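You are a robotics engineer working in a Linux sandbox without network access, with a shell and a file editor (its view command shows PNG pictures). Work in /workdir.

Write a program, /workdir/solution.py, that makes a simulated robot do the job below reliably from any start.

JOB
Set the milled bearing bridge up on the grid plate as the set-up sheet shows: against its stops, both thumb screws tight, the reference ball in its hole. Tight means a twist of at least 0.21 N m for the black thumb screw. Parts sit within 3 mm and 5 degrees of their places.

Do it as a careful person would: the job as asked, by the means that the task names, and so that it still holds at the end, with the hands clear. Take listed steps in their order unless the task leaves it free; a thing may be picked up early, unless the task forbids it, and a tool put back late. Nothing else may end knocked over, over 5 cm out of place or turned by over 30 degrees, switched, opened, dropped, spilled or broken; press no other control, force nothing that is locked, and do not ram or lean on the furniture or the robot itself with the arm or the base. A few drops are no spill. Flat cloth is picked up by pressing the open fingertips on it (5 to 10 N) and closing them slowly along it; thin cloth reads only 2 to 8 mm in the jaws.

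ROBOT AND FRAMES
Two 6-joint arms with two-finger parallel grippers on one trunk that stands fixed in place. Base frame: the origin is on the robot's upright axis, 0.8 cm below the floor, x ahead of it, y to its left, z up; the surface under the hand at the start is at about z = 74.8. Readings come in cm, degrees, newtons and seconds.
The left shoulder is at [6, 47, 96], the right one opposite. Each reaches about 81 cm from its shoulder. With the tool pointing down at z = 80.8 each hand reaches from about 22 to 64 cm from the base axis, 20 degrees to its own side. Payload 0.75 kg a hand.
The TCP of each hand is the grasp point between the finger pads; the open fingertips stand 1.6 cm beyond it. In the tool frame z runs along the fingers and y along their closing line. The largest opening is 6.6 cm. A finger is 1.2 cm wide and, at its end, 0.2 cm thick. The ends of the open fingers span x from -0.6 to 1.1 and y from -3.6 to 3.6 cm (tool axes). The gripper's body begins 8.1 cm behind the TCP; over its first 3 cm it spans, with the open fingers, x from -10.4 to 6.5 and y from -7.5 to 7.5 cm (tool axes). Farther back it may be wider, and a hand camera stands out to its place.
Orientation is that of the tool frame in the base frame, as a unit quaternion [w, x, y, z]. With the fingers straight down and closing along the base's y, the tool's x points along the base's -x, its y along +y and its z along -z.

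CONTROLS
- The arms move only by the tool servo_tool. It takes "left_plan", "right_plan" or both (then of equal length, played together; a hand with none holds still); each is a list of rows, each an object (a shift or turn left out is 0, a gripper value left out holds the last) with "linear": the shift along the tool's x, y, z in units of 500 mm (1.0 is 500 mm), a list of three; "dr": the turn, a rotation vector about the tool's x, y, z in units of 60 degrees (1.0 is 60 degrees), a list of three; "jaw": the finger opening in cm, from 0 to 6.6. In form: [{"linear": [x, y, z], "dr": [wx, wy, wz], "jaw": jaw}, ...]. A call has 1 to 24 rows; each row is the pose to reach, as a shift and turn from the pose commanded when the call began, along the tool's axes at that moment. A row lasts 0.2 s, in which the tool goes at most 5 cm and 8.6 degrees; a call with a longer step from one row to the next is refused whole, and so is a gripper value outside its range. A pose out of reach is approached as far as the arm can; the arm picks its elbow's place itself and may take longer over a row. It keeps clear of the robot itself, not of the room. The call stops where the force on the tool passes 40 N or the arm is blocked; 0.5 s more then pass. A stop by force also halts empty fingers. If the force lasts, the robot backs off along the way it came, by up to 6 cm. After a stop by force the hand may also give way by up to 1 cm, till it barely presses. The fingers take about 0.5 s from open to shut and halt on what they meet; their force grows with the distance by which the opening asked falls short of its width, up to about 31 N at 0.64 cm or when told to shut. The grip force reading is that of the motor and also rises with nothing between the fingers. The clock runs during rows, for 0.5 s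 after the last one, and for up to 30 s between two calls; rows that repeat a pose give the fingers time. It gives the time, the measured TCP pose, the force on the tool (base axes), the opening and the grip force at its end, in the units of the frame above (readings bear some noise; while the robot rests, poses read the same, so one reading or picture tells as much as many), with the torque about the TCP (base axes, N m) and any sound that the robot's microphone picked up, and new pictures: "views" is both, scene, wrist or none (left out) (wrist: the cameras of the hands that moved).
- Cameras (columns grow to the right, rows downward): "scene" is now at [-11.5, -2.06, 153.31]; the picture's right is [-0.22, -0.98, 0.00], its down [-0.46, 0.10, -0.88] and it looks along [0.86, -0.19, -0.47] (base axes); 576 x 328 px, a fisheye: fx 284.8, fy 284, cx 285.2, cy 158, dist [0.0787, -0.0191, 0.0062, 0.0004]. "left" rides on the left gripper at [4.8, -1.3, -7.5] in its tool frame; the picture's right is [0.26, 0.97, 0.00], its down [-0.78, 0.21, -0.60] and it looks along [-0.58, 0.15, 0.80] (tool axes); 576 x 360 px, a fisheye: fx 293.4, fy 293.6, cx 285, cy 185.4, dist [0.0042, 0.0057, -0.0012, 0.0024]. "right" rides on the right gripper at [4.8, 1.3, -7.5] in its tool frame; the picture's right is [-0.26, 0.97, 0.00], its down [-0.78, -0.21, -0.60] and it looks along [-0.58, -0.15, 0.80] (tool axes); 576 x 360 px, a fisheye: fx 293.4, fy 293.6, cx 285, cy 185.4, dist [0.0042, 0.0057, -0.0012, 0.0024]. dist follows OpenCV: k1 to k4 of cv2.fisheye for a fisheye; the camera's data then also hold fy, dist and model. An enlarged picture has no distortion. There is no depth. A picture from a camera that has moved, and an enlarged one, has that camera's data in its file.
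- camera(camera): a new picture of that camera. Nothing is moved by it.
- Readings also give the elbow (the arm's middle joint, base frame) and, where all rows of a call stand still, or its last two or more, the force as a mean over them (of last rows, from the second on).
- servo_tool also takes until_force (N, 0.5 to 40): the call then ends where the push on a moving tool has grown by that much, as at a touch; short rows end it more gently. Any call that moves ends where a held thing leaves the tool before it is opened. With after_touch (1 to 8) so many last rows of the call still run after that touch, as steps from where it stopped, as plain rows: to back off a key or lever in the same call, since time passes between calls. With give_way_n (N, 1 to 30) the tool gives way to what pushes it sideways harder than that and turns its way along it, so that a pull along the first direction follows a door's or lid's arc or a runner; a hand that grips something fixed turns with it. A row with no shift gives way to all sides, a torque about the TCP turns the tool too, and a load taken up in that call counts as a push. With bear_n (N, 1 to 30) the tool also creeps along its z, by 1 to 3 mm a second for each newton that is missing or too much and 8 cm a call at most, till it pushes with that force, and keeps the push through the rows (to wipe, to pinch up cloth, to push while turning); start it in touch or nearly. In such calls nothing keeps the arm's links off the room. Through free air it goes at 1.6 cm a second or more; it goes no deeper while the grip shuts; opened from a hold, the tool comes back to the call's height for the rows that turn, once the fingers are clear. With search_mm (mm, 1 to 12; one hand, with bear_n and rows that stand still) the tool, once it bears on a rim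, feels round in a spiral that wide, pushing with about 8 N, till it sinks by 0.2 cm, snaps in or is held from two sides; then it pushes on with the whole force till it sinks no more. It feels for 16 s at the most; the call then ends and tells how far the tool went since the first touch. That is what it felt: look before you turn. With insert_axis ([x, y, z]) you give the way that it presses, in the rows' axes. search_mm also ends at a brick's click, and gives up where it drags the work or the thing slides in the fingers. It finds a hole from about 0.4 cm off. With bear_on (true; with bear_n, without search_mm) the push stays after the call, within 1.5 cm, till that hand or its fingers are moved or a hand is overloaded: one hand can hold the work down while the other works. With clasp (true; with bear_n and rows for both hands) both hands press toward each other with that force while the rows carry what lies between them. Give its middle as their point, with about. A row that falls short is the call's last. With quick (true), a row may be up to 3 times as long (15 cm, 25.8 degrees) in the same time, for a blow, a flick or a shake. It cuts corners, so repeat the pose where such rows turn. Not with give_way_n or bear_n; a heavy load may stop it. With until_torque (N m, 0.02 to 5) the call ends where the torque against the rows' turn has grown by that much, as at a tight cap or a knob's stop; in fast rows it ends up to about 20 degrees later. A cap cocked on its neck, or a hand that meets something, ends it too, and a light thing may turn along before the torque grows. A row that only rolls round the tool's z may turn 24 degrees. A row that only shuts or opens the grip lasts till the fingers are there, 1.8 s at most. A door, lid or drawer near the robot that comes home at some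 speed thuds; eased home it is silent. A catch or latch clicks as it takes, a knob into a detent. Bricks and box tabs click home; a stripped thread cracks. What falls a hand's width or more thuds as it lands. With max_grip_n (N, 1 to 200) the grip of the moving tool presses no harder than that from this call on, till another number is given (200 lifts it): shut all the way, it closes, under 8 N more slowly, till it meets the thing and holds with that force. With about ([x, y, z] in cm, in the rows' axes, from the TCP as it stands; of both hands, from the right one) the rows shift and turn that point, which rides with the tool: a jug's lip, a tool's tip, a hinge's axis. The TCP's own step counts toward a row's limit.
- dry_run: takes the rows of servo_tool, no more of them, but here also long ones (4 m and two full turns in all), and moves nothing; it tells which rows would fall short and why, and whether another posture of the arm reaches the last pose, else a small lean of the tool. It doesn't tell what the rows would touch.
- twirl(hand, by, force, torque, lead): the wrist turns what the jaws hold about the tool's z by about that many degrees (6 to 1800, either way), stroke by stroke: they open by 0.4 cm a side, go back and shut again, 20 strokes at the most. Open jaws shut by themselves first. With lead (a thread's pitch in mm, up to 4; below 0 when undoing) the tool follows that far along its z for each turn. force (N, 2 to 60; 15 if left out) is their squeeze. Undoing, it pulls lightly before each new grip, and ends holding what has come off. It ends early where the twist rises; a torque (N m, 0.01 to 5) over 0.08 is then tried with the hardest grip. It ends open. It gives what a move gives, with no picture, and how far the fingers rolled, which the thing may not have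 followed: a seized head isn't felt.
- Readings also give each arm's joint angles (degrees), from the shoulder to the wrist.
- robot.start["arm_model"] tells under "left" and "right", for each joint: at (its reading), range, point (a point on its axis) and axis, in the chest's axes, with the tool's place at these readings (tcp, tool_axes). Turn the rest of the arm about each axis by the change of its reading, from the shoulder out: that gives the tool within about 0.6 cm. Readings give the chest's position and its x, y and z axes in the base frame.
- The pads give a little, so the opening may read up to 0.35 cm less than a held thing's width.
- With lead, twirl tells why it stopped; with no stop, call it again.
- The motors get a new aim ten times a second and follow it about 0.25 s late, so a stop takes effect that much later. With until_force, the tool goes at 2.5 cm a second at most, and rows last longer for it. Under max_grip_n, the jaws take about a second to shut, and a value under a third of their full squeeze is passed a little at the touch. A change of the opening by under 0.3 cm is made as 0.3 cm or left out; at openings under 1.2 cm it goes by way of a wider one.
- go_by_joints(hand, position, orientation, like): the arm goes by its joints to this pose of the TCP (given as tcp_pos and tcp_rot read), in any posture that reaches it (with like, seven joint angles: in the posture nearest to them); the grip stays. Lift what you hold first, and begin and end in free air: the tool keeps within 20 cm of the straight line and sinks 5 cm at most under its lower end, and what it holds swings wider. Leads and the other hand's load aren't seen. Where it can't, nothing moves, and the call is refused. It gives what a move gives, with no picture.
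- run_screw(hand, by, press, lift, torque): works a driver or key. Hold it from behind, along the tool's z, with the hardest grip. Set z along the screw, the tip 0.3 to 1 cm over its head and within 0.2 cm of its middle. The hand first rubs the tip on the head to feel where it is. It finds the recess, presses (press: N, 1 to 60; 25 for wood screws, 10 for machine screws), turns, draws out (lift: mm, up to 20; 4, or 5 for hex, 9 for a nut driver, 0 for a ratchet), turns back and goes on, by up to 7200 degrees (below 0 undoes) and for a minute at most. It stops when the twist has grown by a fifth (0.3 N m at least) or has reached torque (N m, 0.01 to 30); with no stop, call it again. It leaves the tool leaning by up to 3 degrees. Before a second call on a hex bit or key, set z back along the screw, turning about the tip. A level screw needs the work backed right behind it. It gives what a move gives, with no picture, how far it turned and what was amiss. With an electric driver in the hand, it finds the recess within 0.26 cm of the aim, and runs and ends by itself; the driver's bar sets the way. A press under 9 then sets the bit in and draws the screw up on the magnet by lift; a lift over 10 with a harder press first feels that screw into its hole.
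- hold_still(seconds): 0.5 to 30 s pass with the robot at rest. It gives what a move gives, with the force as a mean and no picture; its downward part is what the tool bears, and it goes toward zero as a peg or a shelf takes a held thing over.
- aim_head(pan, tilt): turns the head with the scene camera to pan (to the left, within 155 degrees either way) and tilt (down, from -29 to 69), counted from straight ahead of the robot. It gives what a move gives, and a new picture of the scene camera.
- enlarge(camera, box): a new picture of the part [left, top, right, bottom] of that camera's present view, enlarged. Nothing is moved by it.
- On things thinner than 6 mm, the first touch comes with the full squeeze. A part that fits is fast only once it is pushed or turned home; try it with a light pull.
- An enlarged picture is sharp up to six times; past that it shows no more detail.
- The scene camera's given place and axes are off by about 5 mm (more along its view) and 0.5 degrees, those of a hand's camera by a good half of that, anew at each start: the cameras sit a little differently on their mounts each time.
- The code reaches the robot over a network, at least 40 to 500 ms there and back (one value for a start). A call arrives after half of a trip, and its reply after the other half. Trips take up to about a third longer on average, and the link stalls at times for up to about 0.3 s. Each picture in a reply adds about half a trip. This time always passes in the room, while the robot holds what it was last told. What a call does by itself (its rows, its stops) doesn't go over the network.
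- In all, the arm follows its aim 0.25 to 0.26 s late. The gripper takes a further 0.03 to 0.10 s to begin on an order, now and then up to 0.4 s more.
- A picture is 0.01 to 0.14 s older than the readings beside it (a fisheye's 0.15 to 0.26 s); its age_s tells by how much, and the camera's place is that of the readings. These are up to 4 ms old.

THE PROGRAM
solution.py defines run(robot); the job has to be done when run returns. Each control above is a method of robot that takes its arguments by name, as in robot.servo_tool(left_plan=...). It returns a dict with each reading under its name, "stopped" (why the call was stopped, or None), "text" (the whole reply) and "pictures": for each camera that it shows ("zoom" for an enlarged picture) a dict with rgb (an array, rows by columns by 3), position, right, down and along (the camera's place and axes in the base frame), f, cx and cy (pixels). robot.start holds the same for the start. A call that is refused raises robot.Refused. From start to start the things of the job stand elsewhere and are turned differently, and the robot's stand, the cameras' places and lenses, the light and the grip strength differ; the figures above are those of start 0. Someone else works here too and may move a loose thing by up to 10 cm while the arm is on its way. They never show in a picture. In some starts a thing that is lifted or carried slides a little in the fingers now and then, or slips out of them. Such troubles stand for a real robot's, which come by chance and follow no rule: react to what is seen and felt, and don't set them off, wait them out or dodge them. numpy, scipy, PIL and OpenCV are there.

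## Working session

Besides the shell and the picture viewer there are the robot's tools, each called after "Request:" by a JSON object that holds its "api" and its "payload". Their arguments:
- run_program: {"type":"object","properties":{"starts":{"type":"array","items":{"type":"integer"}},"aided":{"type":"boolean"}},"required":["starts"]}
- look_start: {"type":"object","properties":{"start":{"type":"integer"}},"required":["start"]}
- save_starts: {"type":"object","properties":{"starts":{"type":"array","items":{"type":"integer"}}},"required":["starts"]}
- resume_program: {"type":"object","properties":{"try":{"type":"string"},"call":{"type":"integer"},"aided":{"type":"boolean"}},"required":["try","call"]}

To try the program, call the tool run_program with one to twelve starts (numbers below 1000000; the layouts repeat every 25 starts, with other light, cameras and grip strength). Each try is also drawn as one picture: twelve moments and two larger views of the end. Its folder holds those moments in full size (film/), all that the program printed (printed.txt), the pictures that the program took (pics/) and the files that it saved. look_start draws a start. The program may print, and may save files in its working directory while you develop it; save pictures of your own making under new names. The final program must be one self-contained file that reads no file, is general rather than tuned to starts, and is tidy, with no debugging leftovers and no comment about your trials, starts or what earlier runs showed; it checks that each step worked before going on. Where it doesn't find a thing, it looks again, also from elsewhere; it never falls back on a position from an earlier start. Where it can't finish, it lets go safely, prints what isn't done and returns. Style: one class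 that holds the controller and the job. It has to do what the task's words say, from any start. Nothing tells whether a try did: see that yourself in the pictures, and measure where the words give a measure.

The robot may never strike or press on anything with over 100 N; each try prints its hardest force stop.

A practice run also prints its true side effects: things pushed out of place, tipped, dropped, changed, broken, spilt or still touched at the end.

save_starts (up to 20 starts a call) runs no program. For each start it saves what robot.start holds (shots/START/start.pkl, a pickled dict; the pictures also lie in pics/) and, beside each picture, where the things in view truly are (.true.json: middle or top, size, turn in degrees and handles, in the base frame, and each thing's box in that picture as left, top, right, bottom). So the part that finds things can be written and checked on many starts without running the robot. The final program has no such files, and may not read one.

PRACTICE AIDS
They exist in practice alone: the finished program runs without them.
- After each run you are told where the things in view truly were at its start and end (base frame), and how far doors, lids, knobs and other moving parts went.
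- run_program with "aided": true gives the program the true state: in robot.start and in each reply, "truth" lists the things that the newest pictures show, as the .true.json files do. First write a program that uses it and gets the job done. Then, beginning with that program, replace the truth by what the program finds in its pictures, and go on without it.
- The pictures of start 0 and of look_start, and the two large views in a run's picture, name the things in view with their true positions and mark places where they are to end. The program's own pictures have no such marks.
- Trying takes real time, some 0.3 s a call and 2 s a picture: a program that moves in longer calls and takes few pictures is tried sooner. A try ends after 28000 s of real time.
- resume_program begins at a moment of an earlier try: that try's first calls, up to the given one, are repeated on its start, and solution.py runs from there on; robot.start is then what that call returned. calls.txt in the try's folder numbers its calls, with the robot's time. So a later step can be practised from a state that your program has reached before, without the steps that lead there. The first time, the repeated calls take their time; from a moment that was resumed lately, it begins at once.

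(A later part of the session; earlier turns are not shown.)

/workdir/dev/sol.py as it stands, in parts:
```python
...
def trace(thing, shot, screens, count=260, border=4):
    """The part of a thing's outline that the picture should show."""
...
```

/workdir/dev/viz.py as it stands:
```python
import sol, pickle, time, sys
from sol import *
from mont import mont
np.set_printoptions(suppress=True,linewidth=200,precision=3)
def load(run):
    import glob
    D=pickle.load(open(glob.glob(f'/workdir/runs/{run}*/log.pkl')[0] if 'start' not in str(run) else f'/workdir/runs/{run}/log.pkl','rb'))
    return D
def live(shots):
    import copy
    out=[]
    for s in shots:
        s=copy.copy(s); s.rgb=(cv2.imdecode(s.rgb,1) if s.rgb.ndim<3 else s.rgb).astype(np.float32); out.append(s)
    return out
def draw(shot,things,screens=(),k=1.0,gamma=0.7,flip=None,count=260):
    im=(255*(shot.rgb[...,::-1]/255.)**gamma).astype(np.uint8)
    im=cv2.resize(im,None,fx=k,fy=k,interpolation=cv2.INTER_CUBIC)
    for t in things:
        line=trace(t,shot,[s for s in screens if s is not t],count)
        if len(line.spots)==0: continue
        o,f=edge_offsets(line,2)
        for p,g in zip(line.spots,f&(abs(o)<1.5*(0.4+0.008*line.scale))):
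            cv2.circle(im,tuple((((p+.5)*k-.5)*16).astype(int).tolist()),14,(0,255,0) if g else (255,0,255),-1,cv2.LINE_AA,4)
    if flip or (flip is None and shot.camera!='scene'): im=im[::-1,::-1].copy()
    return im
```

```bash
cd /workdir; cat dev/src/70_job*
```

```text
    # ------------------------------------------------------------ planning

    def rate(self, arm, part, tools, balls):
        """What each pose of the tool costs: more near a joint's limit or an obstacle, and infinity beyond."""
        ease = np.minimum(comfort(self.joints(arm, tools)), comfort(self.joints(arm, raised(tools, 5))))
        room, reached = np.zeros(ease.shape), ease > STRAIN
        balls = np.broadcast_to(balls, ease.shape + balls.shape[-2:])
        room[reached] = clearance(self.bodies(part) + self.fences, tools[reached], balls[reached])
        effort = np.where(ease > 0, (1 - ease / 14).clip(0), 7 - ease)
        return np.where(room > 0.05, effort + (1.6 - 4 * room).clip(0), np.inf)

    def bench_places(self, part):
        spots = [spot for spot in np.array(list(product((-20, 0, 20), (-16,), (0,))))
                 if all(length((other.pose[:3, 3] - spot)[:2]) > 12 for other in self.parts
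                        if other.pose is not None and other is not part)]
        return [frame(spot) @ pose for spot in spots for pose in rests(part.kind, BENCH, 30)]

    def spare_holes(self, part):
        """Where a part can be plugged in for a while: in the plate's first row, or in an emptied hole of its rack."""
        if part.kind not in PLUGGED:
            return []
        poses = np.array([frame(hole + [0, 0, PLUGGED[part.kind]], rot("z", yaw)) for name, hole in HOLES.items()
                          if name[1] == "1" for yaw in range(0, 1 if part.kind in ROUND else 360, 15)]
                         + [other.home for other in self.parts if other.home is not None
                            and other.kind in RACKED and part.kind in RACKED])
        others = self.bodies(part)[len(self.fixed):]
        return list(poses[distance_to(others, at(poses, part.shape.skin)).min(1) > 0.4])

    def route(self, part):
        """The first leg of the easiest way to the part's goal, with the whole way's cost (infinite if there is none).

        Where no hand can take it there at once, it is set down on the way and taken again. A clamp may
        be left swung aside over the bridge, as its screw then pulls it into line.
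        """
        def rated(pose, arms, grips):
            tools = alike(part.kind, pose)[:, None] @ np.array([grip.pose for grip in grips])
            balls = np.array([grip.balls for grip in grips])
            return np.concatenate([self.rate(arm, part, tools, balls).min(0) for arm in arms])

        swings = [0, -15, 15, -25, 25, -35, 35] if part.kind == "clamp" else [0]
        carriers = [arm for arm in self.arms if arm.load is part]
        ways = self.hands(), part.grips
        first = (carriers, [grip_at(inverse(part.in_hand), carriers[0].gap, 0)]) if carriers else ways
        effort = np.array([3 + grip.cost for _, grip in product(*ways)])
        start = 0 if carriers else rated(part.pose, *ways) + effort
        stations, costs, legs = [], [], []
        for more, enough in ((lambda _: part.goal @ frame(R=rot("z", swings)), 8),
                             (self.spare_holes, 22), (self.bench_places, np.inf)):
            for pose in more(part):
                stations.append(pose)
                costs.append(rated(pose, *ways))
                legs.append(rated(pose, *first) if carriers else costs[-1])
            to_go = np.full(len(stations), np.inf)
            to_go[:len(swings)] = [5 + abs(swing) / 10 if swing else 0 for swing in swings]
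            for _ in range(3):
                to_go = np.minimum(to_go, (costs + effort + (costs + to_go[:, None]).min(0)).min(1))
            total = start + np.array(legs) + to_go[:, None]
            if total.min() < enough:
                break
        station, way = np.unravel_index(total.argmin(), total.shape)
        arm, grip = list(product(*first))[way]
        return Record(cost=total.min(), part=part, arm=arm, grip=grip, place=stations[station])

    def pinch(self, part):
        """Any arm and grip at all that can lift a part from where it has fallen; None if there are none."""
        turns = np.array([pointing(heading, tilt) @ rot("z", roll) for heading, tilt, roll
                          in product(range(0, 360, 15), (10, 28, 42, 54), range(-80, 81, 20))])
        choices = []
        for arm, piece, along, reach in product(self.hands(), part.shape.solids, (0, -0.4, 0.4), (0.25, 0.8)):
            size, widths = np.ptp(piece.corners, axis=0), np.ptp(turns[:, :, 1] @ at(part.pose, piece.corners).T, axis=1)
            point = piece.middle + along * size * (size == size.max())
            tools = frame(at(part.pose, point), turns) @ frame([0, 0, reach] - TIPS)
            for k in np.flatnonzero((widths < widths.min() + 0.5) & (comfort(self.joints(arm, tools)) > STRAIN)):
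                skew = widths[k] - widths.min()
                grip = grip_at(inverse(part.pose) @ tools[k], widths.min(), 2 * skew + 5 * abs(along) - reach, skew + 0.6)
                if clearance([part], tools[k], grip.balls) > 0.1:
                    choices.append((self.rate(arm, part, tools[[k]], grip.balls)[0] + grip.cost, arm, grip))
        cost, *choice = min(choices, key=lambda entry: entry[0], default=[np.inf])
        return choice if cost < np.inf else None

    def stance(self, arm, part, pose, grip, balls):
        """Of the part's poses that are alike, the one that the hand holds most easily with this grip."""
        poses = alike(part.kind, pose)
        tools = poses @ grip
        twist = np.abs(self.joints(arm, tools)[:, [3, 5]]).sum(1)
        return poses[np.argmin(np.minimum(self.rate(arm, part, tools, balls), 9) + twist / 300)]

    def stroke(self, part):
        """The arm and grip that turn a screw farthest at one go, and the headings that they pass, clockwise."""
        choices = []
        for arm, grip in product(self.hands(), [grip for grip in grips_for(part.kind) if grip.cost < 1.9]):
            headings = bearing(part.goal[:3, 3] - arm.root[:3, 3]) + np.arange(70, -71, -7)
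            cost = self.rate(arm, part, part.goal @ frame(R=rot("z", headings)) @ grip.pose, grip.balls)
            choices += [(cost[first:first + count].max() + grip.cost + 25 / count, arm, grip, headings[first:first + count])
                        for count in range(3, 12) for first in range(len(headings) - count + 1)]
        cost, *choice = min(choices, key=lambda entry: entry[0] + abs(entry[3].mean() - bearing(-entry[1].root[:3, 3])) / 500)
        if cost == np.inf:
            raise RuntimeError("no hand can turn the screw")
        return choice

    # ------------------------------------------------------------ handling the parts

    def straddle(self, arm, part, grip):
        """Brings the open fingers down round a part, after a close look at it."""
        T, arm.wide = part.pose @ grip.pose, grip.opening
        above = max(at(part.pose, part.shape.corners)[:, 2].max() - at(T, grip.balls[:, :3])[:, 2].min(), 0)
        self.travel(arm, raised(T, above + 1.5), arm.wide)
        self.spot(arm, part, 0.35)
        T = part.pose @ grip.pose
        self.settle(arm, raised(T, above + 0.35), TIPS, 0.06 if arm.wide == OPEN else 0.25)
        self.sink(arm, T[2, 3], short=np.clip(above / 2, 0.3, 0.5))

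    def take(self, arm, part, grip):
        """Grips the part and lifts it out. One that leans in its hole is set upright first, as it would jam."""
        arm.fix = np.eye(4)
        part.pose = self.stance(arm, part, part.pose, grip.pose, grip.balls)
        self.straddle(arm, part, grip)
        self.jaws(arm, 0)
        pose, part.pose, T = part.pose, None, self.tool(arm)
        if abs(arm.gap + 0.15 - grip.width) > 0.4:
            raise RuntimeError(f"the fingers closed to {arm.gap:.1f} cm on the {part.kind}")
        arm.load, part.in_hand = part, inverse(T) @ pose
        if 4 < lean(pose) < 33:
            foot = at(pose, -0.8 * UP)
            T = nudge(np.r_[foot, lean(pose) * unit(np.cross(pose[:3, 2], UP))]) @ frame(-foot) @ T
        try:
            self.glide(arm, T, raised(T, 1.5 - part.shape.corners[:, 2].min()), pace=0.4)
        except RuntimeError:
            arm.load = None
            raise

    def release(self, arm, pose):
        """Opens the fingers and lifts them off the part, which stays at that pose."""
        part, arm.load = arm.load, None
        part.pose = pose
        self.jaws(arm, arm.wide)
        self.glide(arm, raised(self.tool(arm), 3.0))

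    def carry(self, arm, part, place, offset):
        """Carries the held part to that offset from the place and measures how it sits in the fingers.

        Gives the tool's pose for the part at the place.
        """
        place = self.stance(arm, part, place, inverse(part.in_hand), hand_balls(arm.wide))
        T = frame(offset) @ place @ inverse(part.in_hand)
        behind = 4.5 * unit(T[:3, 2] * [1, 1, 0]) if part.kind == "screw" else np.zeros(3)
        self.travel(arm, frame(-behind) @ T)
        if arm.gap < 0.6:
            raise RuntimeError(f"the {part.kind} has left the fingers")
        self.check_grid(arm)
        self.spot_in_hand(arm, part)
        T = place @ inverse(part.in_hand)
        if comfort(self.joints(arm, T)) < 2 * STRAIN or clearance(self.bodies(part), T, hand_balls(arm.gap)) < -0.2:
            raise RuntimeError(f"the {part.kind} has slid too far in the fingers")
        return T

    def enter(self, arm, T):
        """Dips the held part's tip into the hole whose rim it meets when the tool is at T."""
        tip, q = at(arm.load.in_hand, arm.load.shape.corners[:, 2].min() * UP), self.joints(arm, T)
        way = at(self.tool(arm, q + SHOULDER), tip) - at(self.tool(arm, q), tip)
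        ahead, across = 0.16 * np.cross(T[:3, 1], UP), 0.16 * T[:3, 1]

        def depth():
            return at(T, tip)[2] - at(self.tool(arm), tip)[2]

        for aside in (0, -ahead, across, -across, ahead):
            self.settle(arm, frame(0.6 * way / way[2] - 0.2 * UP + aside) @ T, tip, 0.1, way=way)
            for wanted in (0.55, 0.85):
                if depth() < 0.3:
                    self.dip(arm, (depth() - wanted) / way[2])
            if depth() >= 0.3:
                return
        raise RuntimeError(f"the {arm.load.kind} did not enter its hole")

    def put(self, arm, part, place):
        """Brings the held part to the place, sets it in and looks whether it is there."""
        final = np.allclose(place, part.goal)
        if final and part.kind == "bridge":
            T = self.carry(arm, part, place, [0.4, -0.4, 3.4])
            self.settle(arm, frame([0.4, -0.4, 2.35]) @ T, part.in_hand[:3, 3], 0.15)
            self.sink(arm, T[2, 3] + 0.5)
            self.lay_against_stops(arm, part)
        elif final and part.kind == "screw":
            place = raised(place, THREAD)
            self.lead_through(arm, self.carry(arm, part, place, 6.2 * UP), self.clamp_of(part))
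        elif part.kind in PLUGGED and lean(place) < 1:
            depth = -part.shape.corners[:, 2].min() - PLUGGED[part.kind]
            T = self.carry(arm, part, place, (depth + 1.4) * UP)
            self.enter(arm, raised(T, depth))
            if part.kind not in RACKED:         # the others slide home by their own weight, where a push may jam them
                self.sink(arm, T[2, 3] - 0.1, 3)
        else:
            self.sink(arm, self.carry(arm, part, place, 1.8 * UP)[2, 3] - 0.1, 1)
        self.release(arm, place)
        self.spot(arm, part, 0.12)
        if final and part.kind == "bridge":
            self.review([part])

    def lay_down(self, arm):
        """Lays the held part on the bench as it sits in the fingers. It has to be looked for afterwards."""
        part, balls = arm.load, hand_balls(arm.wide)
        tools = np.array([frame(place[:3, 3], pointing(heading, tilt)) for place in self.bench_places(part)[::4]
                          for heading in range(0, 360, 20) for tilt in range(-30, 51, 10)])
        tools[:, 2, 3] += BENCH - at(tools @ part.in_hand, part.shape.corners)[..., 2].min(1)
        T = tools[np.argmin(self.rate(arm, part, tools, balls) + at(tools @ part.in_hand, [part.shape.middle])[:, 0, 2])]
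        self.travel(arm, raised(T, 2))
        self.sink(arm, T[2, 3], short=2)
        part.last = T @ part.in_hand
        self.release(arm, None)

    def lay_against_stops(self, arm, part):
        """Lays the held bridge on its supports so that it just leans on the pins, which a firm push would tilt."""
        T = frame([-0.03, 0.04, 0]) @ part.goal @ inverse(part.in_hand)
        for attempt in range(8):
            self.settle(arm, raised(T, 0.3), part.in_hand[:3, 3], 0.08, 0.5)
            self.sink(arm, T[2, 3], 2)
            if np.abs(stop_gaps(part.goal, self.tool(arm) @ part.in_hand) + 0.03).max() < 0.07 + 0.01 * attempt:
                return

    def clamp_of(self, screw):
        return min((part for part in self.parts if part.kind == "clamp"),
                   key=lambda part: length(part.goal[:3, 3] - screw.goal[:3, 3]))

    def lead_through(self, arm, T, clamp):
        """Leads the held screw through its clamp, and on to the tool's pose T at the start of the thread."""
        seen = self.look_at(arm, clamp, clamp.pose, [0.12, 0.12, 0.15, 1.5, 1.5, 3], pivot_of(clamp))
        clamp.pose = clamp.pose if seen is None else seen
        aside = at(clamp.pose, [3, 0, 4.2]) - at(clamp.goal, [3, 0, 4.2])
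        self.enter(arm, frame(aside + 4.2 * UP) @ T)
        self.sink(arm, T[2, 3] + 2.9)
        self.glide(arm, raised(T, 2.2), raised(T, 1.5), pace=0.3)
        clamp.pose = clamp.goal
        self.sink(arm, T[2, 3] - 0.1, 2)

    def tighten(self, part):
        """Runs a thumb screw down till it withstands the twist, then pulls it up and tries it twice more."""
        arm, grip, headings = self.stroke(part)
        part.pose = frame(part.pose[:3, 3], rot("z", headings[0]))
        self.straddle(arm, part, grip)
        height, advance = part.pose[2, 3], PITCH * np.ptp(headings) / 360

        def arc(heading, jaw, push=0):
            swing = wrap(heading - bearing((self.tool(arm) @ inverse(grip.pose))[:3, 0]))
            turns = rot("z", np.linspace(heading - swing, heading, int(abs(swing) / 7.2) + 2)[1:])
            path = self.joints(arm, frame([*part.goal[:2, 3], height], turns) @ grip.pose)
            return [(aim, jaw) for aim in aims_along(arm.q, path)[1:] + yielding(path, -push * UP)]

        limits = [TWIST, 2 * TWIST, 2 * TWIST] * 2 + [TWIST]
        for count in range(int(1.4 * THREAD / advance) + len(limits)):
            self.play(arm, [(arm.aim, 0)])
            withstood = self.play(arm, arc(headings[-1], 0, 2 * (count < 3)), until_torque=limits[0])
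            if withstood:
                self.jaws(arm, arm.wide)
                self.steady(arm)
            if withstood or limits[0] > TWIST:
                limits.pop(0)
            if not limits:
                break
            height = max(height - advance, part.goal[2, 3])
            self.play(arm, [(arm.aim, arm.wide)] + arc(headings[0], arm.wide))
        arm.load = part
        self.release(arm, frame([*part.goal[:2, 3], height]))
        self.spot(arm, part, 0.12)
        if limits or part.pose[2, 3] > part.goal[2, 3] + 0.3:
            raise RuntimeError("the screw did not come tight on its clamp")

    def recover(self):
        """Brings the hands clear after a setback. What is still held stays in the fingers."""
        for arm in self.arms:
            if arm.load and arm.gap < 0.6:
                arm.load.last, arm.load = self.tool(arm), None
            if not arm.parked:
                if not arm.load:
                    self.jaws(arm, arm.wide)
                self.rise(arm)
                self.steady(arm)

    # ------------------------------------------------------------ the job

    def in_place(self, part):
        off = inverse(part.goal) @ part.pose
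        if part.kind == "bridge":
            return np.abs(stop_gaps(part.goal, part.pose) + 0.03).max() < 0.17 and abs(off[2, 3]) < 0.25 and lean(off) < 2.5
        rise = THREAD + 0.3 if part.kind == "screw" else 0.3
        return (length(off[:2, 3]) < 0.4 and -0.4 < off[2, 3] < rise and lean(off) < 5
                and (part.kind in ROUND or abs(bearing(off[:3, 0])) < 42))

    def advance(self, spare):
        """Takes one of these like parts a leg nearer to their goal, one that has left its holder first.

        One that has no way there is laid on the open bench. Tells whether anything could be done.
        """
        held = [arm.load for arm in self.arms if arm.load]
        known = [part for part in spare if part.pose is not None]
        strays = [part for part in known if part.pose is not part.home]
        for parts in [held] if held else [strays, known]:
            leg = min(map(self.route, parts), key=lambda leg: leg.cost, default=None)
            if leg and leg.cost < np.inf:
                leg.grip.cost += 0.7        # stays if the leg fails, so that another grip is tried next
                if not held:
                    self.take(leg.arm, leg.part, leg.grip)
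                self.put(leg.arm, leg.part, leg.place)
                leg.grip.cost -= 0.7
                return True
        if held:
            self.lay_down(leg.arm)
            return True
        for part in strays:
            choice = self.pinch(part)
            if choice:
                self.take(choice[0], part, choice[1])
                self.lay_down(choice[0])
                return True
            part.last, part.pose = part.pose, None
        return False

    def step(self, kind, goal):
        """Does one step of the sheet, and goes on trying till a part of that kind is seen at the goal."""
        spare = [part for part in self.parts if part.kind == kind and not part.done]
        for part in spare:
            part.goal = goal
        dead_ends, problem = 0, f"the {kind} does not stay in its place"
        for _ in range(16):
            try:
                missing = [part for part in spare if part.pose is None]
                if missing and not any(arm.load for arm in self.arms):
                    self.find(missing)
                for part in spare:
                    if part.pose is not None and self.in_place(part):
                        if kind == "screw":
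                            self.tighten(part)
                        part.done = True
                        return
                dead_ends += not self.advance(spare)
            except RuntimeError as trouble:
                problem = trouble
                self.recover()
            if dead_ends > 2:
                raise RuntimeError(f"no {kind} was found that a hand can bring to its place")
        raise RuntimeError(problem)

    def prepare(self):
        """Finds the plate and the parts, and learns the arms."""
        self.find_plate()
        for arm in self.arms:
            self.learn_arm(arm)
        if not self.hands():
            raise RuntimeError("neither hand's camera found the plate")
        self.find(self.parts)
        for part in self.parts:
            part.home = part.pose
        for kinds in (RACKED, ("clamp",), ("screw",)):
            poses = [part.pose for part in self.parts if part.kind in kinds and part.pose is not None]
            self.fixed += [holder(kinds[0], poses)] if poses else []

    def withdraw(self):
        """Lays down what is still held and takes both hands clear."""
        for arm in self.arms:
            if arm.load:
                self.lay_down(arm)
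        for arm in self.arms:
            self.park(arm)

    def run(self):
        steps = list(SHEET)
        try:
            self.prepare()
            for kind, _, goal in SHEET:
                self.step(kind, goal)
                steps.pop(0)
        except RuntimeError as trouble:
            print(f"Stopped: {trouble}.")
        try:
            self.withdraw()
        except RuntimeError as trouble:
            print(f"The hands are not clear: {trouble}.")
        for kind, where, _ in steps:
            print(f"Not done: the {kind} at {where}.")
        if not steps:
            print("The bridge is set up as the sheet shows.")


def run(robot):
    SetUp(robot).run()
```

```bash
cd /workdir; cat dev/harness.py; cat dev/e10.py; cat dev/ed.py; cat dev/fin.py; cat dev/dr.py; ls runs | tail -30
```

```text
# ================= development harness
import pickle, time, traceback, copy, builtins
np.set_printoptions(suppress=True, linewidth=220, precision=2)
LINES=[]
def say(*a): LINES.append(' '.join(str(x) for x in a))
class Logged:
    def __init__(s, robot, n0=0): s.robot=robot; s.start=robot.start; s.Refused=robot.Refused; s.log=[]; s.n=n0; s.last=dict(robot.start); s.wait={}
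    def __getattr__(s, name):
        def f(**kw):
            t=time.time(); s.n+=1; r=getattr(s.robot,name)(**kw); s.last.update(r); w=s.wait.setdefault(name,[0,0]); w[0]+=1; w[1]=round(w[1]+time.time()-t,1)
            s.log.append(dict(name=name,kw=kw,r={k:v for k,v in r.items() if k!='pictures'},n=s.n))
            extra=[l for l in r['text'].split('\n') if not l.startswith(('time_s','left_','right_','chest','head pan','left joints','right joints','stops so far'))]
            if (extra and name=='servo_tool') or r['stopped']: say('   !!#%d'%s.n,name,str(r['stopped'])[:70],[x for x in extra if not x.startswith('stop')])
            return r
        return f
KEEP=[]
def keep(tag,job,**kw):
    def small(v):
        if isinstance(v,(list,tuple)): return [small(x) for x in v]
        if hasattr(v,'rgb'):
            v=copy.copy(v); v.rgb=cv2.imencode('.jpg',v.rgb.astype(np.uint8),[1,97])[1]; v.__dict__.pop('cache',None); return v
        if hasattr(v,'pose') and hasattr(v,'shape'): return body(v.shape,v.pose.copy())
        return copy.deepcopy(v)
    KEEP.append(dict(tag=tag,n=job.robot.n,**{k:small(v) for k,v in kw.items()}))
def checkpoint(job,name):
    d={k:v for k,v in job.__dict__.items() if k!='robot'}
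    pickle.dump((job.robot.n,d),open('cp_%s.pkl'%name,'wb')); say('CHECKPOINT',name,'call',job.robot.n,'t',job.robot.last['time_s'])
def restore(robot,path):
    n,d=pickle.load(open(path,'rb')); job=object.__new__(Dev); job.__dict__.update(d); job.robot=Logged(robot,n); job.note(robot.start); JOB.append(job)
    for p in job.parts: p.shape,p.grips=SHAPES[p.kind],grips_for(p.kind)
    return job
def dump(job):
    say(job.robot.wait,'cpu %.0f'%time.process_time())
    pickle.dump(dict(log=job.robot.log,keep=KEEP,state={k:v for k,v in job.__dict__.items() if k!='robot'}),open('log.pkl','wb')); open('trace.txt','w').write('\n'.join(LINES)+'\n')
JOB=[]; TAG=['']
_fit_body=fit_body
def fit_body(thing,shots,doubt,screens=(),pivot=None):
    f=_fit_body(thing,shots,doubt,screens,pivot)
    if TAG[0]:
        kind=[k for k in SHAPES if SHAPES[k] is thing.shape][0]; m=thing.shape.middle
        say('   fit[%d]'%len(KEEP),TAG[0],kind,'pose',f.pose[:3,3],'d',at(f.pose,m)-at(thing.pose,m),turn_vector(f.pose[:3,:3]@thing.pose[:3,:3].T).round(1),'merit %.2f'%f.merit)
        keep(TAG[0],JOB[0],shots=shots,kind=kind,prior=thing.pose,pose=f.pose,doubt=doubt,screens=list(screens),pivot=pivot,merit=f.merit)
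    return f
class Dev(SetUp):
    def st(s,arm,*a): say('  #%d'%s.robot.n,*a,'gap',arm.gap,'F',(s.base[:3,:3]@arm.wrench[:3]).round(0))
    def spot(s,arm,part,*a): TAG[0]='spot'; super().spot(arm,part,*a)
    def spot_in_hand(s,arm,part): TAG[0]='hand'; super().spot_in_hand(arm,part)
    def candidates(s,shot,part,count):
        TAG[0]='find' if part.last is not None else ''; t=time.process_time(); got=super().candidates(shot,part,count)
        if got: say('  #%d found'%s.robot.n,shot.camera,part.kind,'%.0fs'%(time.process_time()-t),*[six(g).round(1) for g in got])
        return got
    def confirm(s,part,shot): TAG[0]='confirm'; super().confirm(part,shot)
    def review(s,parts):
        TAG[0]='review'
        for p in parts:
            if p.kind=='bridge': say('   gaps hand',stop_gaps(p.goal,p.pose))
        super().review(parts)
    def lay_down(s,arm): say('#%d LAY DOWN'%s.robot.n); super().lay_down(arm)
    def check_grid(s,arm):
        T=s.tool(arm); shot=super().check_grid(arm); m=match_grid(shot,*dark_spots(shot),shot.pose,(4,2))
        say('   grid',m and (int(m.used.sum()),round(float(m.error),2)),'shift',s.tool(arm)[:3,3]-T[:3,3]); return shot
    def dip(s,arm,angle):
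        T=s.tool(arm); super().dip(arm,angle); s.st(arm,'dip %.2f'%angle,s.tool(arm)[:3,3]-T[:3,3],'tip',at(s.tool(arm)@arm.load.in_hand,arm.load.shape.corners[:,2].min()*UP))
    def settle(s,arm,T,point,*a,**kw):
        misses=[]; g=s.glide
        def glide(*b,**k): g(*b,**k); m=at(T,point)-at(s.tool(arm),point); y=unit(T[:2,1]); misses.append(np.array([y@m[:2],y[1]*m[0]-y[0]*m[1],m[2]]))
        s.glide=glide
        try: super().settle(arm,T,point,*a,**kw)
        finally: del s.glide; s.st(arm,'settle',*misses,'turn',turn_vector(T[:3,:3]@s.tool(arm)[:3,:3].T).round(1),'q',arm.q.round(0))
    def sink(s,arm,height,*a,**k):
        T=s.tool(arm)
        try: super().sink(arm,height,*a,**k)
        finally: s.st(arm,'sink',s.tool(arm)[:3,3]-[*T[:2,3],height])
    def jaws(s,arm,jaw,**k):
        T=s.tool(arm); super().jaws(arm,jaw,**k); s.st(arm,'jaws',round(jaw,1),s.tool(arm)[:3,3]-T[:3,3])
    def take(s,a,part,g):
        say('#%d TAKE'%s.robot.n,part.kind,a.name,'tilt %.0f width %.1f cost %.1f'%(np.degrees(np.arccos(-g.pose[2,2])),g.width,g.cost),six(part.pose).round(1)); super().take(a,part,g)
    def put(s,a,part,P): say('#%d PUT'%s.robot.n,part.kind,six(P).round(1)); super().put(a,part,P)
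    def lay_against_stops(s,a,part): super().lay_against_stops(a,part); say('   gaps held',stop_gaps(part.goal,s.tool(a)@part.in_hand))
    def in_place(s,part):
        r=super().in_place(part)
        if part.kind=='bridge' and part.pose[2,3]>0: say('   gaps seen',stop_gaps(part.goal,part.pose),r)
        return r
    def stroke(s,part): a,g,h=super().stroke(part); say('#%d TURN'%s.robot.n,a.name,h[[0,-1]],'tilt %.0f'%np.degrees(np.arccos(-g.pose[2,2]))); return a,g,h
    def play(s,arm,rows,**k):
        T=s.tool(arm); r=super().play(arm,rows,**k)
        if 'until_torque' in k:
            tr=[t for t in s.robot.last.get('truth',[]) if 'screw' in t['name']]; tr=sorted(tr,key=lambda t:length(t['centre']-arm.told[:3,3]))[:1]
            say('    #%d stroke'%s.robot.n,round(k['until_torque'],2),r,'turned %.0f'%turn_vector(s.tool(arm)[:3,:3]@T[:3,:3].T)[2],arm.wrench[3:],s.robot.last[arm.name+'_finger_force'],[(t['yaw'],t['centre'][2]) for t in tr])
        return r
    def recover(s): say('#%d TROUBLE'%s.robot.n,traceback.format_exc().split('\n')[-2]); super().recover()
def steps(job,first,last=12):
    try:
        if first<0: job.prepare(); say('plate',six(inverse(job.base)),[len(a.views) for a in job.arms]); checkpoint(job,'p')
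        for k in range(max(first,0),last):
            job.step(SHEET[k][0],SHEET[k][2]); checkpoint(job,k)
    except Exception: print(traceback.format_exc()[-900:])
    dump(job)
class Drop(Dev):
    rng=None; dropped=(); due=None
    def take(s,arm,part,grip):
        if id(part) not in s.dropped:
            s.dropped+=(id(part),)
            if s.rng.random()<{'support':.3,'pin':.3,'bridge':.6,'clamp':.4,'screw':.4,'ball':.7}[part.kind]: s.due=int(s.rng.integers(10,45))
        super().take(arm,part,grip)
    def check_grid(s,arm): s.due=None; return super().check_grid(arm)
    def play(s,arm,rows,**k):
        if arm.load and s.due is not None:
            if s.due>len(rows): s.due-=len(rows)
            else:
                n,s.due=s.due,None; kind=arm.load.kind
                super().play(arm,rows[:n]); T=s.tool(arm); super().play(arm,[(arm.aim,min(arm.gap+1,6.6))]*4+[(arm.aim,0)]*5)
                say('#%d DROP'%s.robot.n,kind,T[:3,3].round(1),'gap',arm.gap); raise RuntimeError('dropped')
        return super().play(arm,rows,**k)
    def overview(s,points):
        shot=super().overview(points)
        if s.tell:
            s.tell,kind=None,s.tell; s.call('camera',camera='scene')
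            say('   TRUE',*[(at(s.base,t['centre']).round(1),t['tilt'],round(wrap(t['yaw']+bearing(s.base[:3,0])))) for t in s.robot.last['truth'] if kind in t['name']])
        return shot
    tell=None
    def find(s,parts): s.tell=parts[0].kind if len(parts)<4 else None; super().find(parts)
    def tighten(s,part): pass
def run(robot):
    job=Drop(Logged(robot)); JOB.append(job); job.rng=np.random.default_rng(int(abs(robot.start['left_tcp_pos'][1]*100+robot.start['head pan, tilt'][0]*10))+SEED)
    steps(job,-1,0)
    for k,(kind,_,goal) in enumerate(SHEET):
        try: job.step(kind,goal); checkpoint(job,k)
        except Exception as e:
            say('FAILED',k,repr(e)); print('failed',k,kind,repr(e)[:80] if isinstance(e,RuntimeError) else traceback.format_exc()[-500:])
            spare=[p for p in job.parts if p.kind==kind and not p.done]; min(spare,key=lambda p:p.pose is p.home).done=True
            try: job.withdraw()
            except Exception: print(traceback.format_exc()[-400:]); break
    dump(job)
SEED=0
def sub(f,a,b,n=1):
    p='/workdir/dev/src/'+f+'.py' if '/' not in f else '/workdir/'+f; s=open(p).read(); assert s.count(a)==n,(f,s.count(a),a[:70]); open(p,'w').write(s.replace(a,b))
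def cut(f,a,z,b):
    "replace from a up to (not including) z"
    p='/workdir/dev/src/'+f+'.py' if '/' not in f else '/workdir/'+f; s=open(p).read(); assert s.count(a)==1,(f,s.count(a),a[:70]); i=s.index(a); j=len(s) if z is None else s.index(z,i+1); open(p,'w').write(s[:i]+b+s[j:])
# final accuracy from the last truth of aided runs
import sys,glob; sys.path.insert(0,'dev')
from viz import *
np.set_printoptions(precision=2)
NAMES={'support':'blue support','pin':'red stop pin','bridge':'milled bearing bridge','clamp':'yellow clamp','screw':'black thumb screw','ball':'reference ball'}
def judge(T,base=None):
    goal=[(k,at(g,SHAPES[k].middle),g) for k,_,g in SHEET]
    def errs(base):
        out=[]
        for k,c,g in goal:
            cand=[t for t in T if t['name']==NAMES[k]]
            if not cand: out.append(None); continue
            t=min(cand,key=lambda t:length(at(base,t['centre'])-c)); out.append((k,at(base,t['centre']),c,t,g))
        return [o for o in out if o]
    if base is None:
        b=[t for t in T if 'bridge' in t['name']][0]; base=frame([-0.05,-0.5,3.6])@inverse(frame(b['centre'],rot('z',b['yaw'])))
    for _ in range(2):
        E=[e for e in errs(base) if e[0] in ('support','ball','screw','pin') and length(e[1]-e[2])<3]
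        A=np.array([e[1] for e in E]);B=np.array([e[2] for e in E]); a=(A-A.mean(0))[:,:2]@[1,1j]; b=(B-B.mean(0))[:,:2]@[1,1j]
        base=frame(B.mean(0),rot('z',np.degrees(np.angle((b*np.conj(a)).sum()))))@frame(-A.mean(0))@base
    E=errs(base); s=[]
    for k,p,c,t,g in E:
        yaw=wrap(t['yaw']+bearing(base[:3,0])-bearing(g[:3,0]))
        if k in ('bridge','clamp'): s.append('%s %s yaw %.0f t%d'%(k[:2],p-c,yaw,t['tilt']))
    r=[e for e in E if e[0] not in ('bridge','clamp')]
    return 'n%d round max %.2f tilt %d | '%(len(E),max(length(e[1]-e[2]) for e in r),max(e[3]['tilt'] for e in r))+' | '.join(s)
if __name__=='__main__':
  for f in sorted(glob.glob('runs/%s_start*/log.pkl'%sys.argv[1])):
    d=pickle.load(open(f,'rb'))
    try: print(f.split('/')[1],judge(max((e['r']['truth'] for e in d['log'][-3:]),key=len),d['state']['base']))
    except Exception as e: print(f.split('/')[1],'-')
# compact story of each drop
import sys,re,glob
for f in sorted(glob.glob('runs/%s/trace.txt'%sys.argv[1])):
    on=False; out=[]; last=None
    for l in open(f):
        l=re.sub(r'np.float64|array|RuntimeError: ','',l.strip()); l=re.sub(r'\s+',' ',l).replace('[ ','[').replace(' ]',']')
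        if 'DROP' in l or 'left the tool' in l and 'TROUBLE' in l: on=True; out.append('\n'+f.split('/')[1][9:]+' '+l[:45]); continue
        if not on:
            if 'TROUBLE' in l: out.append('\n'+f.split('/')[1][9:]+' -- '+l[:80])
            continue
        s=None
        if l.startswith('TRUE'): s='T'+' '.join(x for x in re.findall(r'\(\((\[.*?\]\), .*?)\)',l) if not re.search(r'\), [0-4]\.0,',x)).replace(',','').replace(')','')
        elif 'confirm' in l: s='c'+l[-4:].lstrip('0')
        elif 'TAKE' in l: m=re.search(r'TAKE \w+ (\w)\w+ tilt (\d+).*(\[.*\])',l); s='%s TAKE%s%s%s'%(l.split()[0],m[1].upper(),m[2],'('+' '.join(m[3][1:-1].split()[:3])+')')
        elif 'PUT' in l: s='PUT('+' '.join(l.split('[')[1].split()[:3])+')'
        elif 'TROUBLE' in l and 'dropped' not in l: s='!'+l.split('TROUBLE ')[1][4:34]
        elif 'LAY' in l: s='LAY'
        elif l.startswith(('CHECKPOINT','FAILED')): s=l[:4]; on=False
        if s and s!=last: out.append(s); last=s
    print(*[x[:int(sys.argv[2]) if len(sys.argv)>2 else 600] for x in ' '.join(out).split('\n') if x],sep='\n')
023_start1
024_start0
024_start15
024_start2
024_start3
024_start4
024_start6
024_start8
024_start9
025_start0
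025_start10
025_start112
025_start12
025_start15
025_start25
025_start3
025_start6
026_start11
026_start12
026_start13
026_start16
026_start17
026_start18
026_start19
026_start21
026_start22
026_start7
027_start20
027_start29
027_start5
```

```bash
cd /workdir; awk '/CHECKPOINT 9/,/CHECKPOINT 10/' runs/026_start18/trace.txt | cut -c1-190 | tail -22; echo; grep -h "spot screw" runs/02[456]_start*/trace.txt | python3 -c "
import sys,re,numpy as np
np.set_printoptions(precision=2,suppress=True,linewidth=200)
P=[]
for l in sys.stdin:
    p=np.array(re.search(r'pose \[(.*?)\]',l)[1].split(),float)
    if abs(abs(p[0])-7.5)<1 and abs(p[1])<1: P.append([np.hypot(abs(p[0])-7.5,p[1]),p[2]])
P=np.array(P); print(np.sort(P[:,0])[-15:],len(P)); print(np.sort(P[:,1]))
"
```

```text
CHECKPOINT 9 call 366 t 824.1
#366 TAKE screw right tilt 30 width 2.8 cost 0.8 [35.   5.7  3.4  0.   0.  -0.3]
   fit[58] spot screw pose [34.97  5.72  3.35] d [-0.03 -0.03 -0.05] [-1.3  0.5  0.1] merit 0.70
  #370 settle [-0.05  0.04 -0.15] turn [ 0.  -0.  -0.2] q [ 9. 50. 60. -2. 41.  6.] gap 4.17 F [  1. -10.   0.]
  #371 sink [ 0.01 -0.05 -0.01] gap 4.17 F [  0. -10.  -1.]
  #372 jaws 0 [-0.04  0.01  0.  ] gap 2.69 F [  0. -11.   1.]
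#373 PUT screw [7.5 0.  4.2 0.  0.  0. ]
   grid (5, 0.13) shift [0. 0. 0.]
   fit[59] hand screw pose [ 9.89 -4.04 10.74] d [-0.07 -0.05  0.09] [ 0.9  0.4 -0.1] merit 0.79
   fit[60] hand clamp pose [10.48 -0.    0.1 ] d [0.02 0.   0.04] [-0.1  0.3  0. ] merit 0.76
  #379 settle [ 0.21 -0.03  0.05] [-0.02  0.1  -0.07] turn [0.1 0.1 0.2] q [33. 50. 52.  2. 49. -2.] gap 2.69 F [  6. -12.  -4.]
  #380 dip 0.89 [ 0.1  -0.15 -1.1 ] tip [ 7.62 -0.26  3.67] gap 2.69 F [-1.  2. -2.]
  #381 sink [ 0.01 -0.06  0.08] gap 2.69 F [  6. -12.  -3.]
  #383 sink [0.17 0.17 0.1 ] gap 2.66 F [ 1. -2. -1.]
  #384 jaws 4.2 [-0.   -0.02 -0.01] gap 4.17 F [ 3. -6. -3.]
   fit[61] spot screw pose [7.55 0.24 4.73] d [0.08 0.22 0.03] [-0.9 -1.5 -0.3] merit 0.63
   fit[62] spot screw pose [7.5  0.36 4.68] d [ 0.    0.41 -0.02] [ 2.4  0.  -1.4] merit 0.69
CHECKPOINT 10 call 386 t 868.0

[0.3  0.33 0.36 0.38 0.4  0.4  0.42 0.43 0.47 0.48 0.49 0.51 0.53 0.55 0.55] 126
[3.92 3.97 3.97 3.98 3.98 3.99 4.01 4.03 4.04 4.04 4.05 4.05 4.07 4.07 4.09 4.09 4.1  4.1  4.11 4.11 4.12 4.13 4.13 4.14 4.14 4.16 4.16 4.16 4.16 4.18 4.19 4.2  4.21 4.45 4.46 4.47 4.47 4.48 4.5
 4.5  4.52 4.53 4.53 4.54 4.54 4.54 4.54 4.54 4.55 4.55 4.56 4.56 4.56 4.57 4.57 4.58 4.58 4.58 4.58 4.59 4.59 4.59 4.59 4.59 4.61 4.61 4.61 4.61 4.61 4.61 4.61 4.62 4.62 4.62 4.62 4.62 4.63 4.63
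 4.63 4.63 4.64 4.64 4.64 4.64 4.64 4.64 4.65 4.65 4.65 4.65 4.66 4.66 4.66 4.66 4.66 4.66 4.67 4.67 4.67 4.67 4.67 4.67 4.68 4.68 4.68 4.68 4.68 4.68 4.68 4.68 4.69 4.69 4.69 4.69 4.7  4.7  4.71
 4.72 4.72 4.73 4.73 4.73 4.73 4.74 4.75 4.81]
```

```bash
cd /workdir; cat dev/lay.py; python3 dev/lay.py 2>&1 | tail -60
```

```text
from viz import *
import json
def true_things(n):
    import glob
    if n>=100: 
        t=load(f'017_start{n}')['log'][0]['r']['truth']; return t['things'] if isinstance(t,dict) else t
    return json.load(open(f'/workdir/shots/{n}/pics/000_scene.true.json'))['things']
def true_plate(n):
    T=true_things(n); b=[t for t in T if t['name']=='reference ball'][0]
    loc={'reference ball':[(-21.3,1.35)],'yellow clamp':[(23.6,.28),(23.6,5.7)],'black thumb screw':[(35.0,.28),(35.0,5.7)]}
    P=frame(R=rot('z',b['yaw'])); P[:3,3]=np.r_[b['centre'][:2],b['foot_top_z'][1]]-at(P,[-21.3,1.35,5.65])
    A=[];B=[]
    for t in T:
        if t['name'] in loc:
            c=np.array(loc[t['name']]); l=at(inverse(P),t['centre'])[:2]; A.append(c[length(c-l).argmin()]); B.append(t['centre'][:2])
    A=np.array(A)@[1,1j];B=np.array(B)@[1,1j]; r=((B-B.mean())*np.conj(A-A.mean())).sum(); r/=abs(r); o=B.mean()-r*A.mean()
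    return frame([o.real,o.imag,P[2,3]],rot('z',np.degrees(np.angle(r))))
def true_bridge(n):
  for n in (n%25,n%25+25):
    if n>44: break
    b=[t for t in true_things(n) if 'bridge' in t['name']]
    if b: return inverse(true_plate(n))@frame(np.r_[b[0]['centre'][:2],b[0]['foot_top_z'][0]],rot('z',b[0]['yaw']))
def start(n): return pickle.load(open(f'/workdir/shots/{n}/start.pkl','rb'))
ALL=list(range(45))+[100,103,106,107,111,115,112,118,119,113]
if __name__=='__main__':
    for n in ALL:
        P=true_plate(n); B=true_bridge(n)
        if length(P[:2,3]-[57.5,-2])>5.5: print(n,P[:3,3].round(1),bearing(P[:3,0]).round(1),'bridge',None if B is None else (six(B)[[0,1,5]].round(1),'boss at',at(P@B,[2,0,0]).round(1)))
0 [56.7  4.5 76.9] -75.5 bridge (array([ 29.4, -14.7, -26.5]), 'boss at', array([ 49.4, -29.6,  74.8]))
3 [57.3  3.5 75.9] -76.7 bridge (array([ 16.7, -20.7, -17.3]), 'boss at', array([ 40.9, -19.5,  73.8]))
5 [ 40.5 -42.7  76.4] -125.5 bridge None
6 [ 65.  -12.8  76.1] -78.5 bridge (array([ 16.5, -21.8, -17.5]), 'boss at', array([ 46.8, -35.3,  74.1]))
7 [ 62.  -10.   76.6] -86.7 bridge (array([ 26.8, -12.5,  15.7]), 'boss at', array([ 51.7, -39.4,  74.4]))
11 [ 33.4 -75.5  76.4] -134.4 bridge (array([ 15.9, -19.4, -23.6]), 'boss at', array([  6.5, -73.9,  74.2]))
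14 [ 39.1 -43.2  76.6] -128.3 bridge (array([ 25.5, -20.2,  -7.7]), 'boss at', array([  6. , -52.1,  74.5]))
15 [ 54.7 -23.4  75.2] -102.8 bridge (array([ 15. , -18.1, -26.2]), 'boss at', array([ 32.4, -35.6,  73.1]))
20 [ 32.3 -47.6  76.6] -137.0 bridge None
23 [58.3 -8.2 75.6] -89.8 bridge (array([ 27.1, -19.2, -20.2]), 'boss at', array([ 38.5, -37.3,  73.4]))
25 [ 61.7 -14.8  76.4] -75.6 bridge (array([ 29.4, -14.7, -26.5]), 'boss at', array([ 54.4, -48.9,  74.2]))
28 [57.3  3.5 75.4] -76.7 bridge (array([ 16.7, -20.7, -17.3]), 'boss at', array([ 40.9, -19.5,  73.3]))
29 [ 40.4 -43.3  76.4] -127.6 bridge (array([ 20.1, -21. ,  14.5]), 'boss at', array([ 10.7, -48.3,  74.3]))
30 [ 40.5 -42.7  76.1] -125.5 bridge None
34 [65.4 -9.5 76.4] -89.1 bridge (array([ 29.7, -13.4,  -2.9]), 'boss at', array([ 52.3, -41.4,  74.2]))
36 [ 56.8 -10.   76.8] -89.4 bridge (array([ 15.9, -19.4, -23.6]), 'boss at', array([ 36.7, -27.9,  74.6]))
38 [ 39.  -41.7  76.6] -128.1 bridge (array([ 14.2, -22.6,  38. ]), 'boss at', array([ 12.4, -40.9,  74.5]))
41 [ 39.6 -40.7  76.4] -123.7 bridge (array([ 26.2, -13.7,  13.8]), 'boss at', array([ 13. , -56.7,  74.3]))
100 [ 61.7 -14.8  76.1] -75.5 bridge (array([ 29.4, -14.7, -26.5]), 'boss at', array([ 54.4, -48.9,  74. ]))
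103 [ 61.9 -16.   76.4] -76.7 bridge (array([ 16.7, -20.7, -17.3]), 'boss at', array([ 45.5, -39. ,  74.2]))
115 [ 54.7 -23.4  75.4] -102.8 bridge (array([ 15. , -18.1, -26.2]), 'boss at', array([ 32.4, -35.6,  73.3]))
112 [ 41.4 -42.3  75.4] -125.9 bridge (array([23.5, -8. ,  2.9]), 'boss at', array([ 20. , -58.3,  73.4]))
```

```bash
cd /workdir; grep "spot screw" runs/02[456]_start*/trace.txt | python3 -c "
import sys,re,numpy as np
for l in sys.stdin:
    p=np.array(re.search(r'pose \[(.*?)\]',l)[1].split(),float)
    if abs(abs(p[0])-7.5)<1 and abs(p[1])<1 and np.hypot(abs(p[0])-7.5,p[1])>0.2: print(l.strip()[5:].replace('/trace.txt:',''))
"
```

```text
024_start3   fit[44] spot screw pose [-7.26  0.22  4.61] d [ 0.16  0.18 -0.1 ] [-0.1 -0.2 -0.4] merit 0.71
024_start3   fit[52] spot screw pose [7.49 0.21 4.64] d [-0.02  0.05 -0.04] [-0.4 -0.9  0.5] merit 0.69
025_start10   fit[50] spot screw pose [-7.4   0.18  4.73] d [0.06 0.24 0.03] [2.5 1.5 0.9] merit 0.68
025_start10   fit[51] spot screw pose [-7.49  0.3   4.68] d [-0.11  0.17 -0.05] [2.3 1.2 0. ] merit 0.69
025_start112   fit[36] spot screw pose [-7.55 -0.2   4.55] d [-0.02 -0.23 -0.14] [-1.6 -1.3 -0.5] merit 0.62
026_start17   fit[206] spot screw pose [7.82 0.34 4.68] d [ 0.29  0.29 -0.01] [-2.1  1.2 -0. ] merit 0.67
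026_start17   fit[207] spot screw pose [7.9  0.32 4.73] d [0.42 0.27 0.03] [-2.  -1.  -2.6] merit 0.72
026_start17   fit[208] spot screw pose [7.94 0.33 4.65] d [ 0.03  0.04 -0.08] [1.1 0.3 0.3] merit 0.71
026_start17   fit[212] spot screw pose [7.8  0.37 4.73] d [0.29 0.32 0.03] [-2.1  0.4 -0.5] merit 0.67
026_start17   fit[213] spot screw pose [7.79 0.44 4.7 ] d [ 0.29  0.44 -0.  ] [ 0.2 -0.   1.9] merit 0.72
026_start17   fit[214] spot screw pose [7.83 0.44 4.67] d [ 0.04  0.   -0.03] [-0.  -0.2  0.8] merit 0.72
026_start17   fit[218] spot screw pose [7.89 0.1  4.67] d [ 0.35  0.08 -0.03] [-0.9  1.8  0. ] merit 0.66
026_start17   fit[219] spot screw pose [7.92 0.09 4.66] d [ 0.4   0.05 -0.04] [-1.5  0.7  0.9] merit 0.69
026_start17   fit[220] spot screw pose [7.91 0.07 4.68] d [ 0.   -0.03  0.02] [-0.5 -0.5  0.4] merit 0.69
026_start17   fit[224] spot screw pose [7.86 0.17 4.63] d [ 0.35  0.17 -0.07] [0.1 0.8 0.5] merit 0.72
026_start17   fit[225] spot screw pose [7.95 0.2  4.62] d [ 0.1   0.03 -0.01] [ 0.2 -0.8  0.7] merit 0.71
026_start17   fit[229] spot screw pose [7.83 0.18 4.67] d [ 0.31  0.16 -0.03] [-0.9  0.7 -0.4] merit 0.72
026_start18   fit[61] spot screw pose [7.55 0.24 4.73] d [0.08 0.22 0.03] [-0.9 -1.5 -0.3] merit 0.63
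026_start18   fit[62] spot screw pose [7.5  0.36 4.68] d [ 0.    0.41 -0.02] [ 2.4  0.  -1.4] merit 0.69
```

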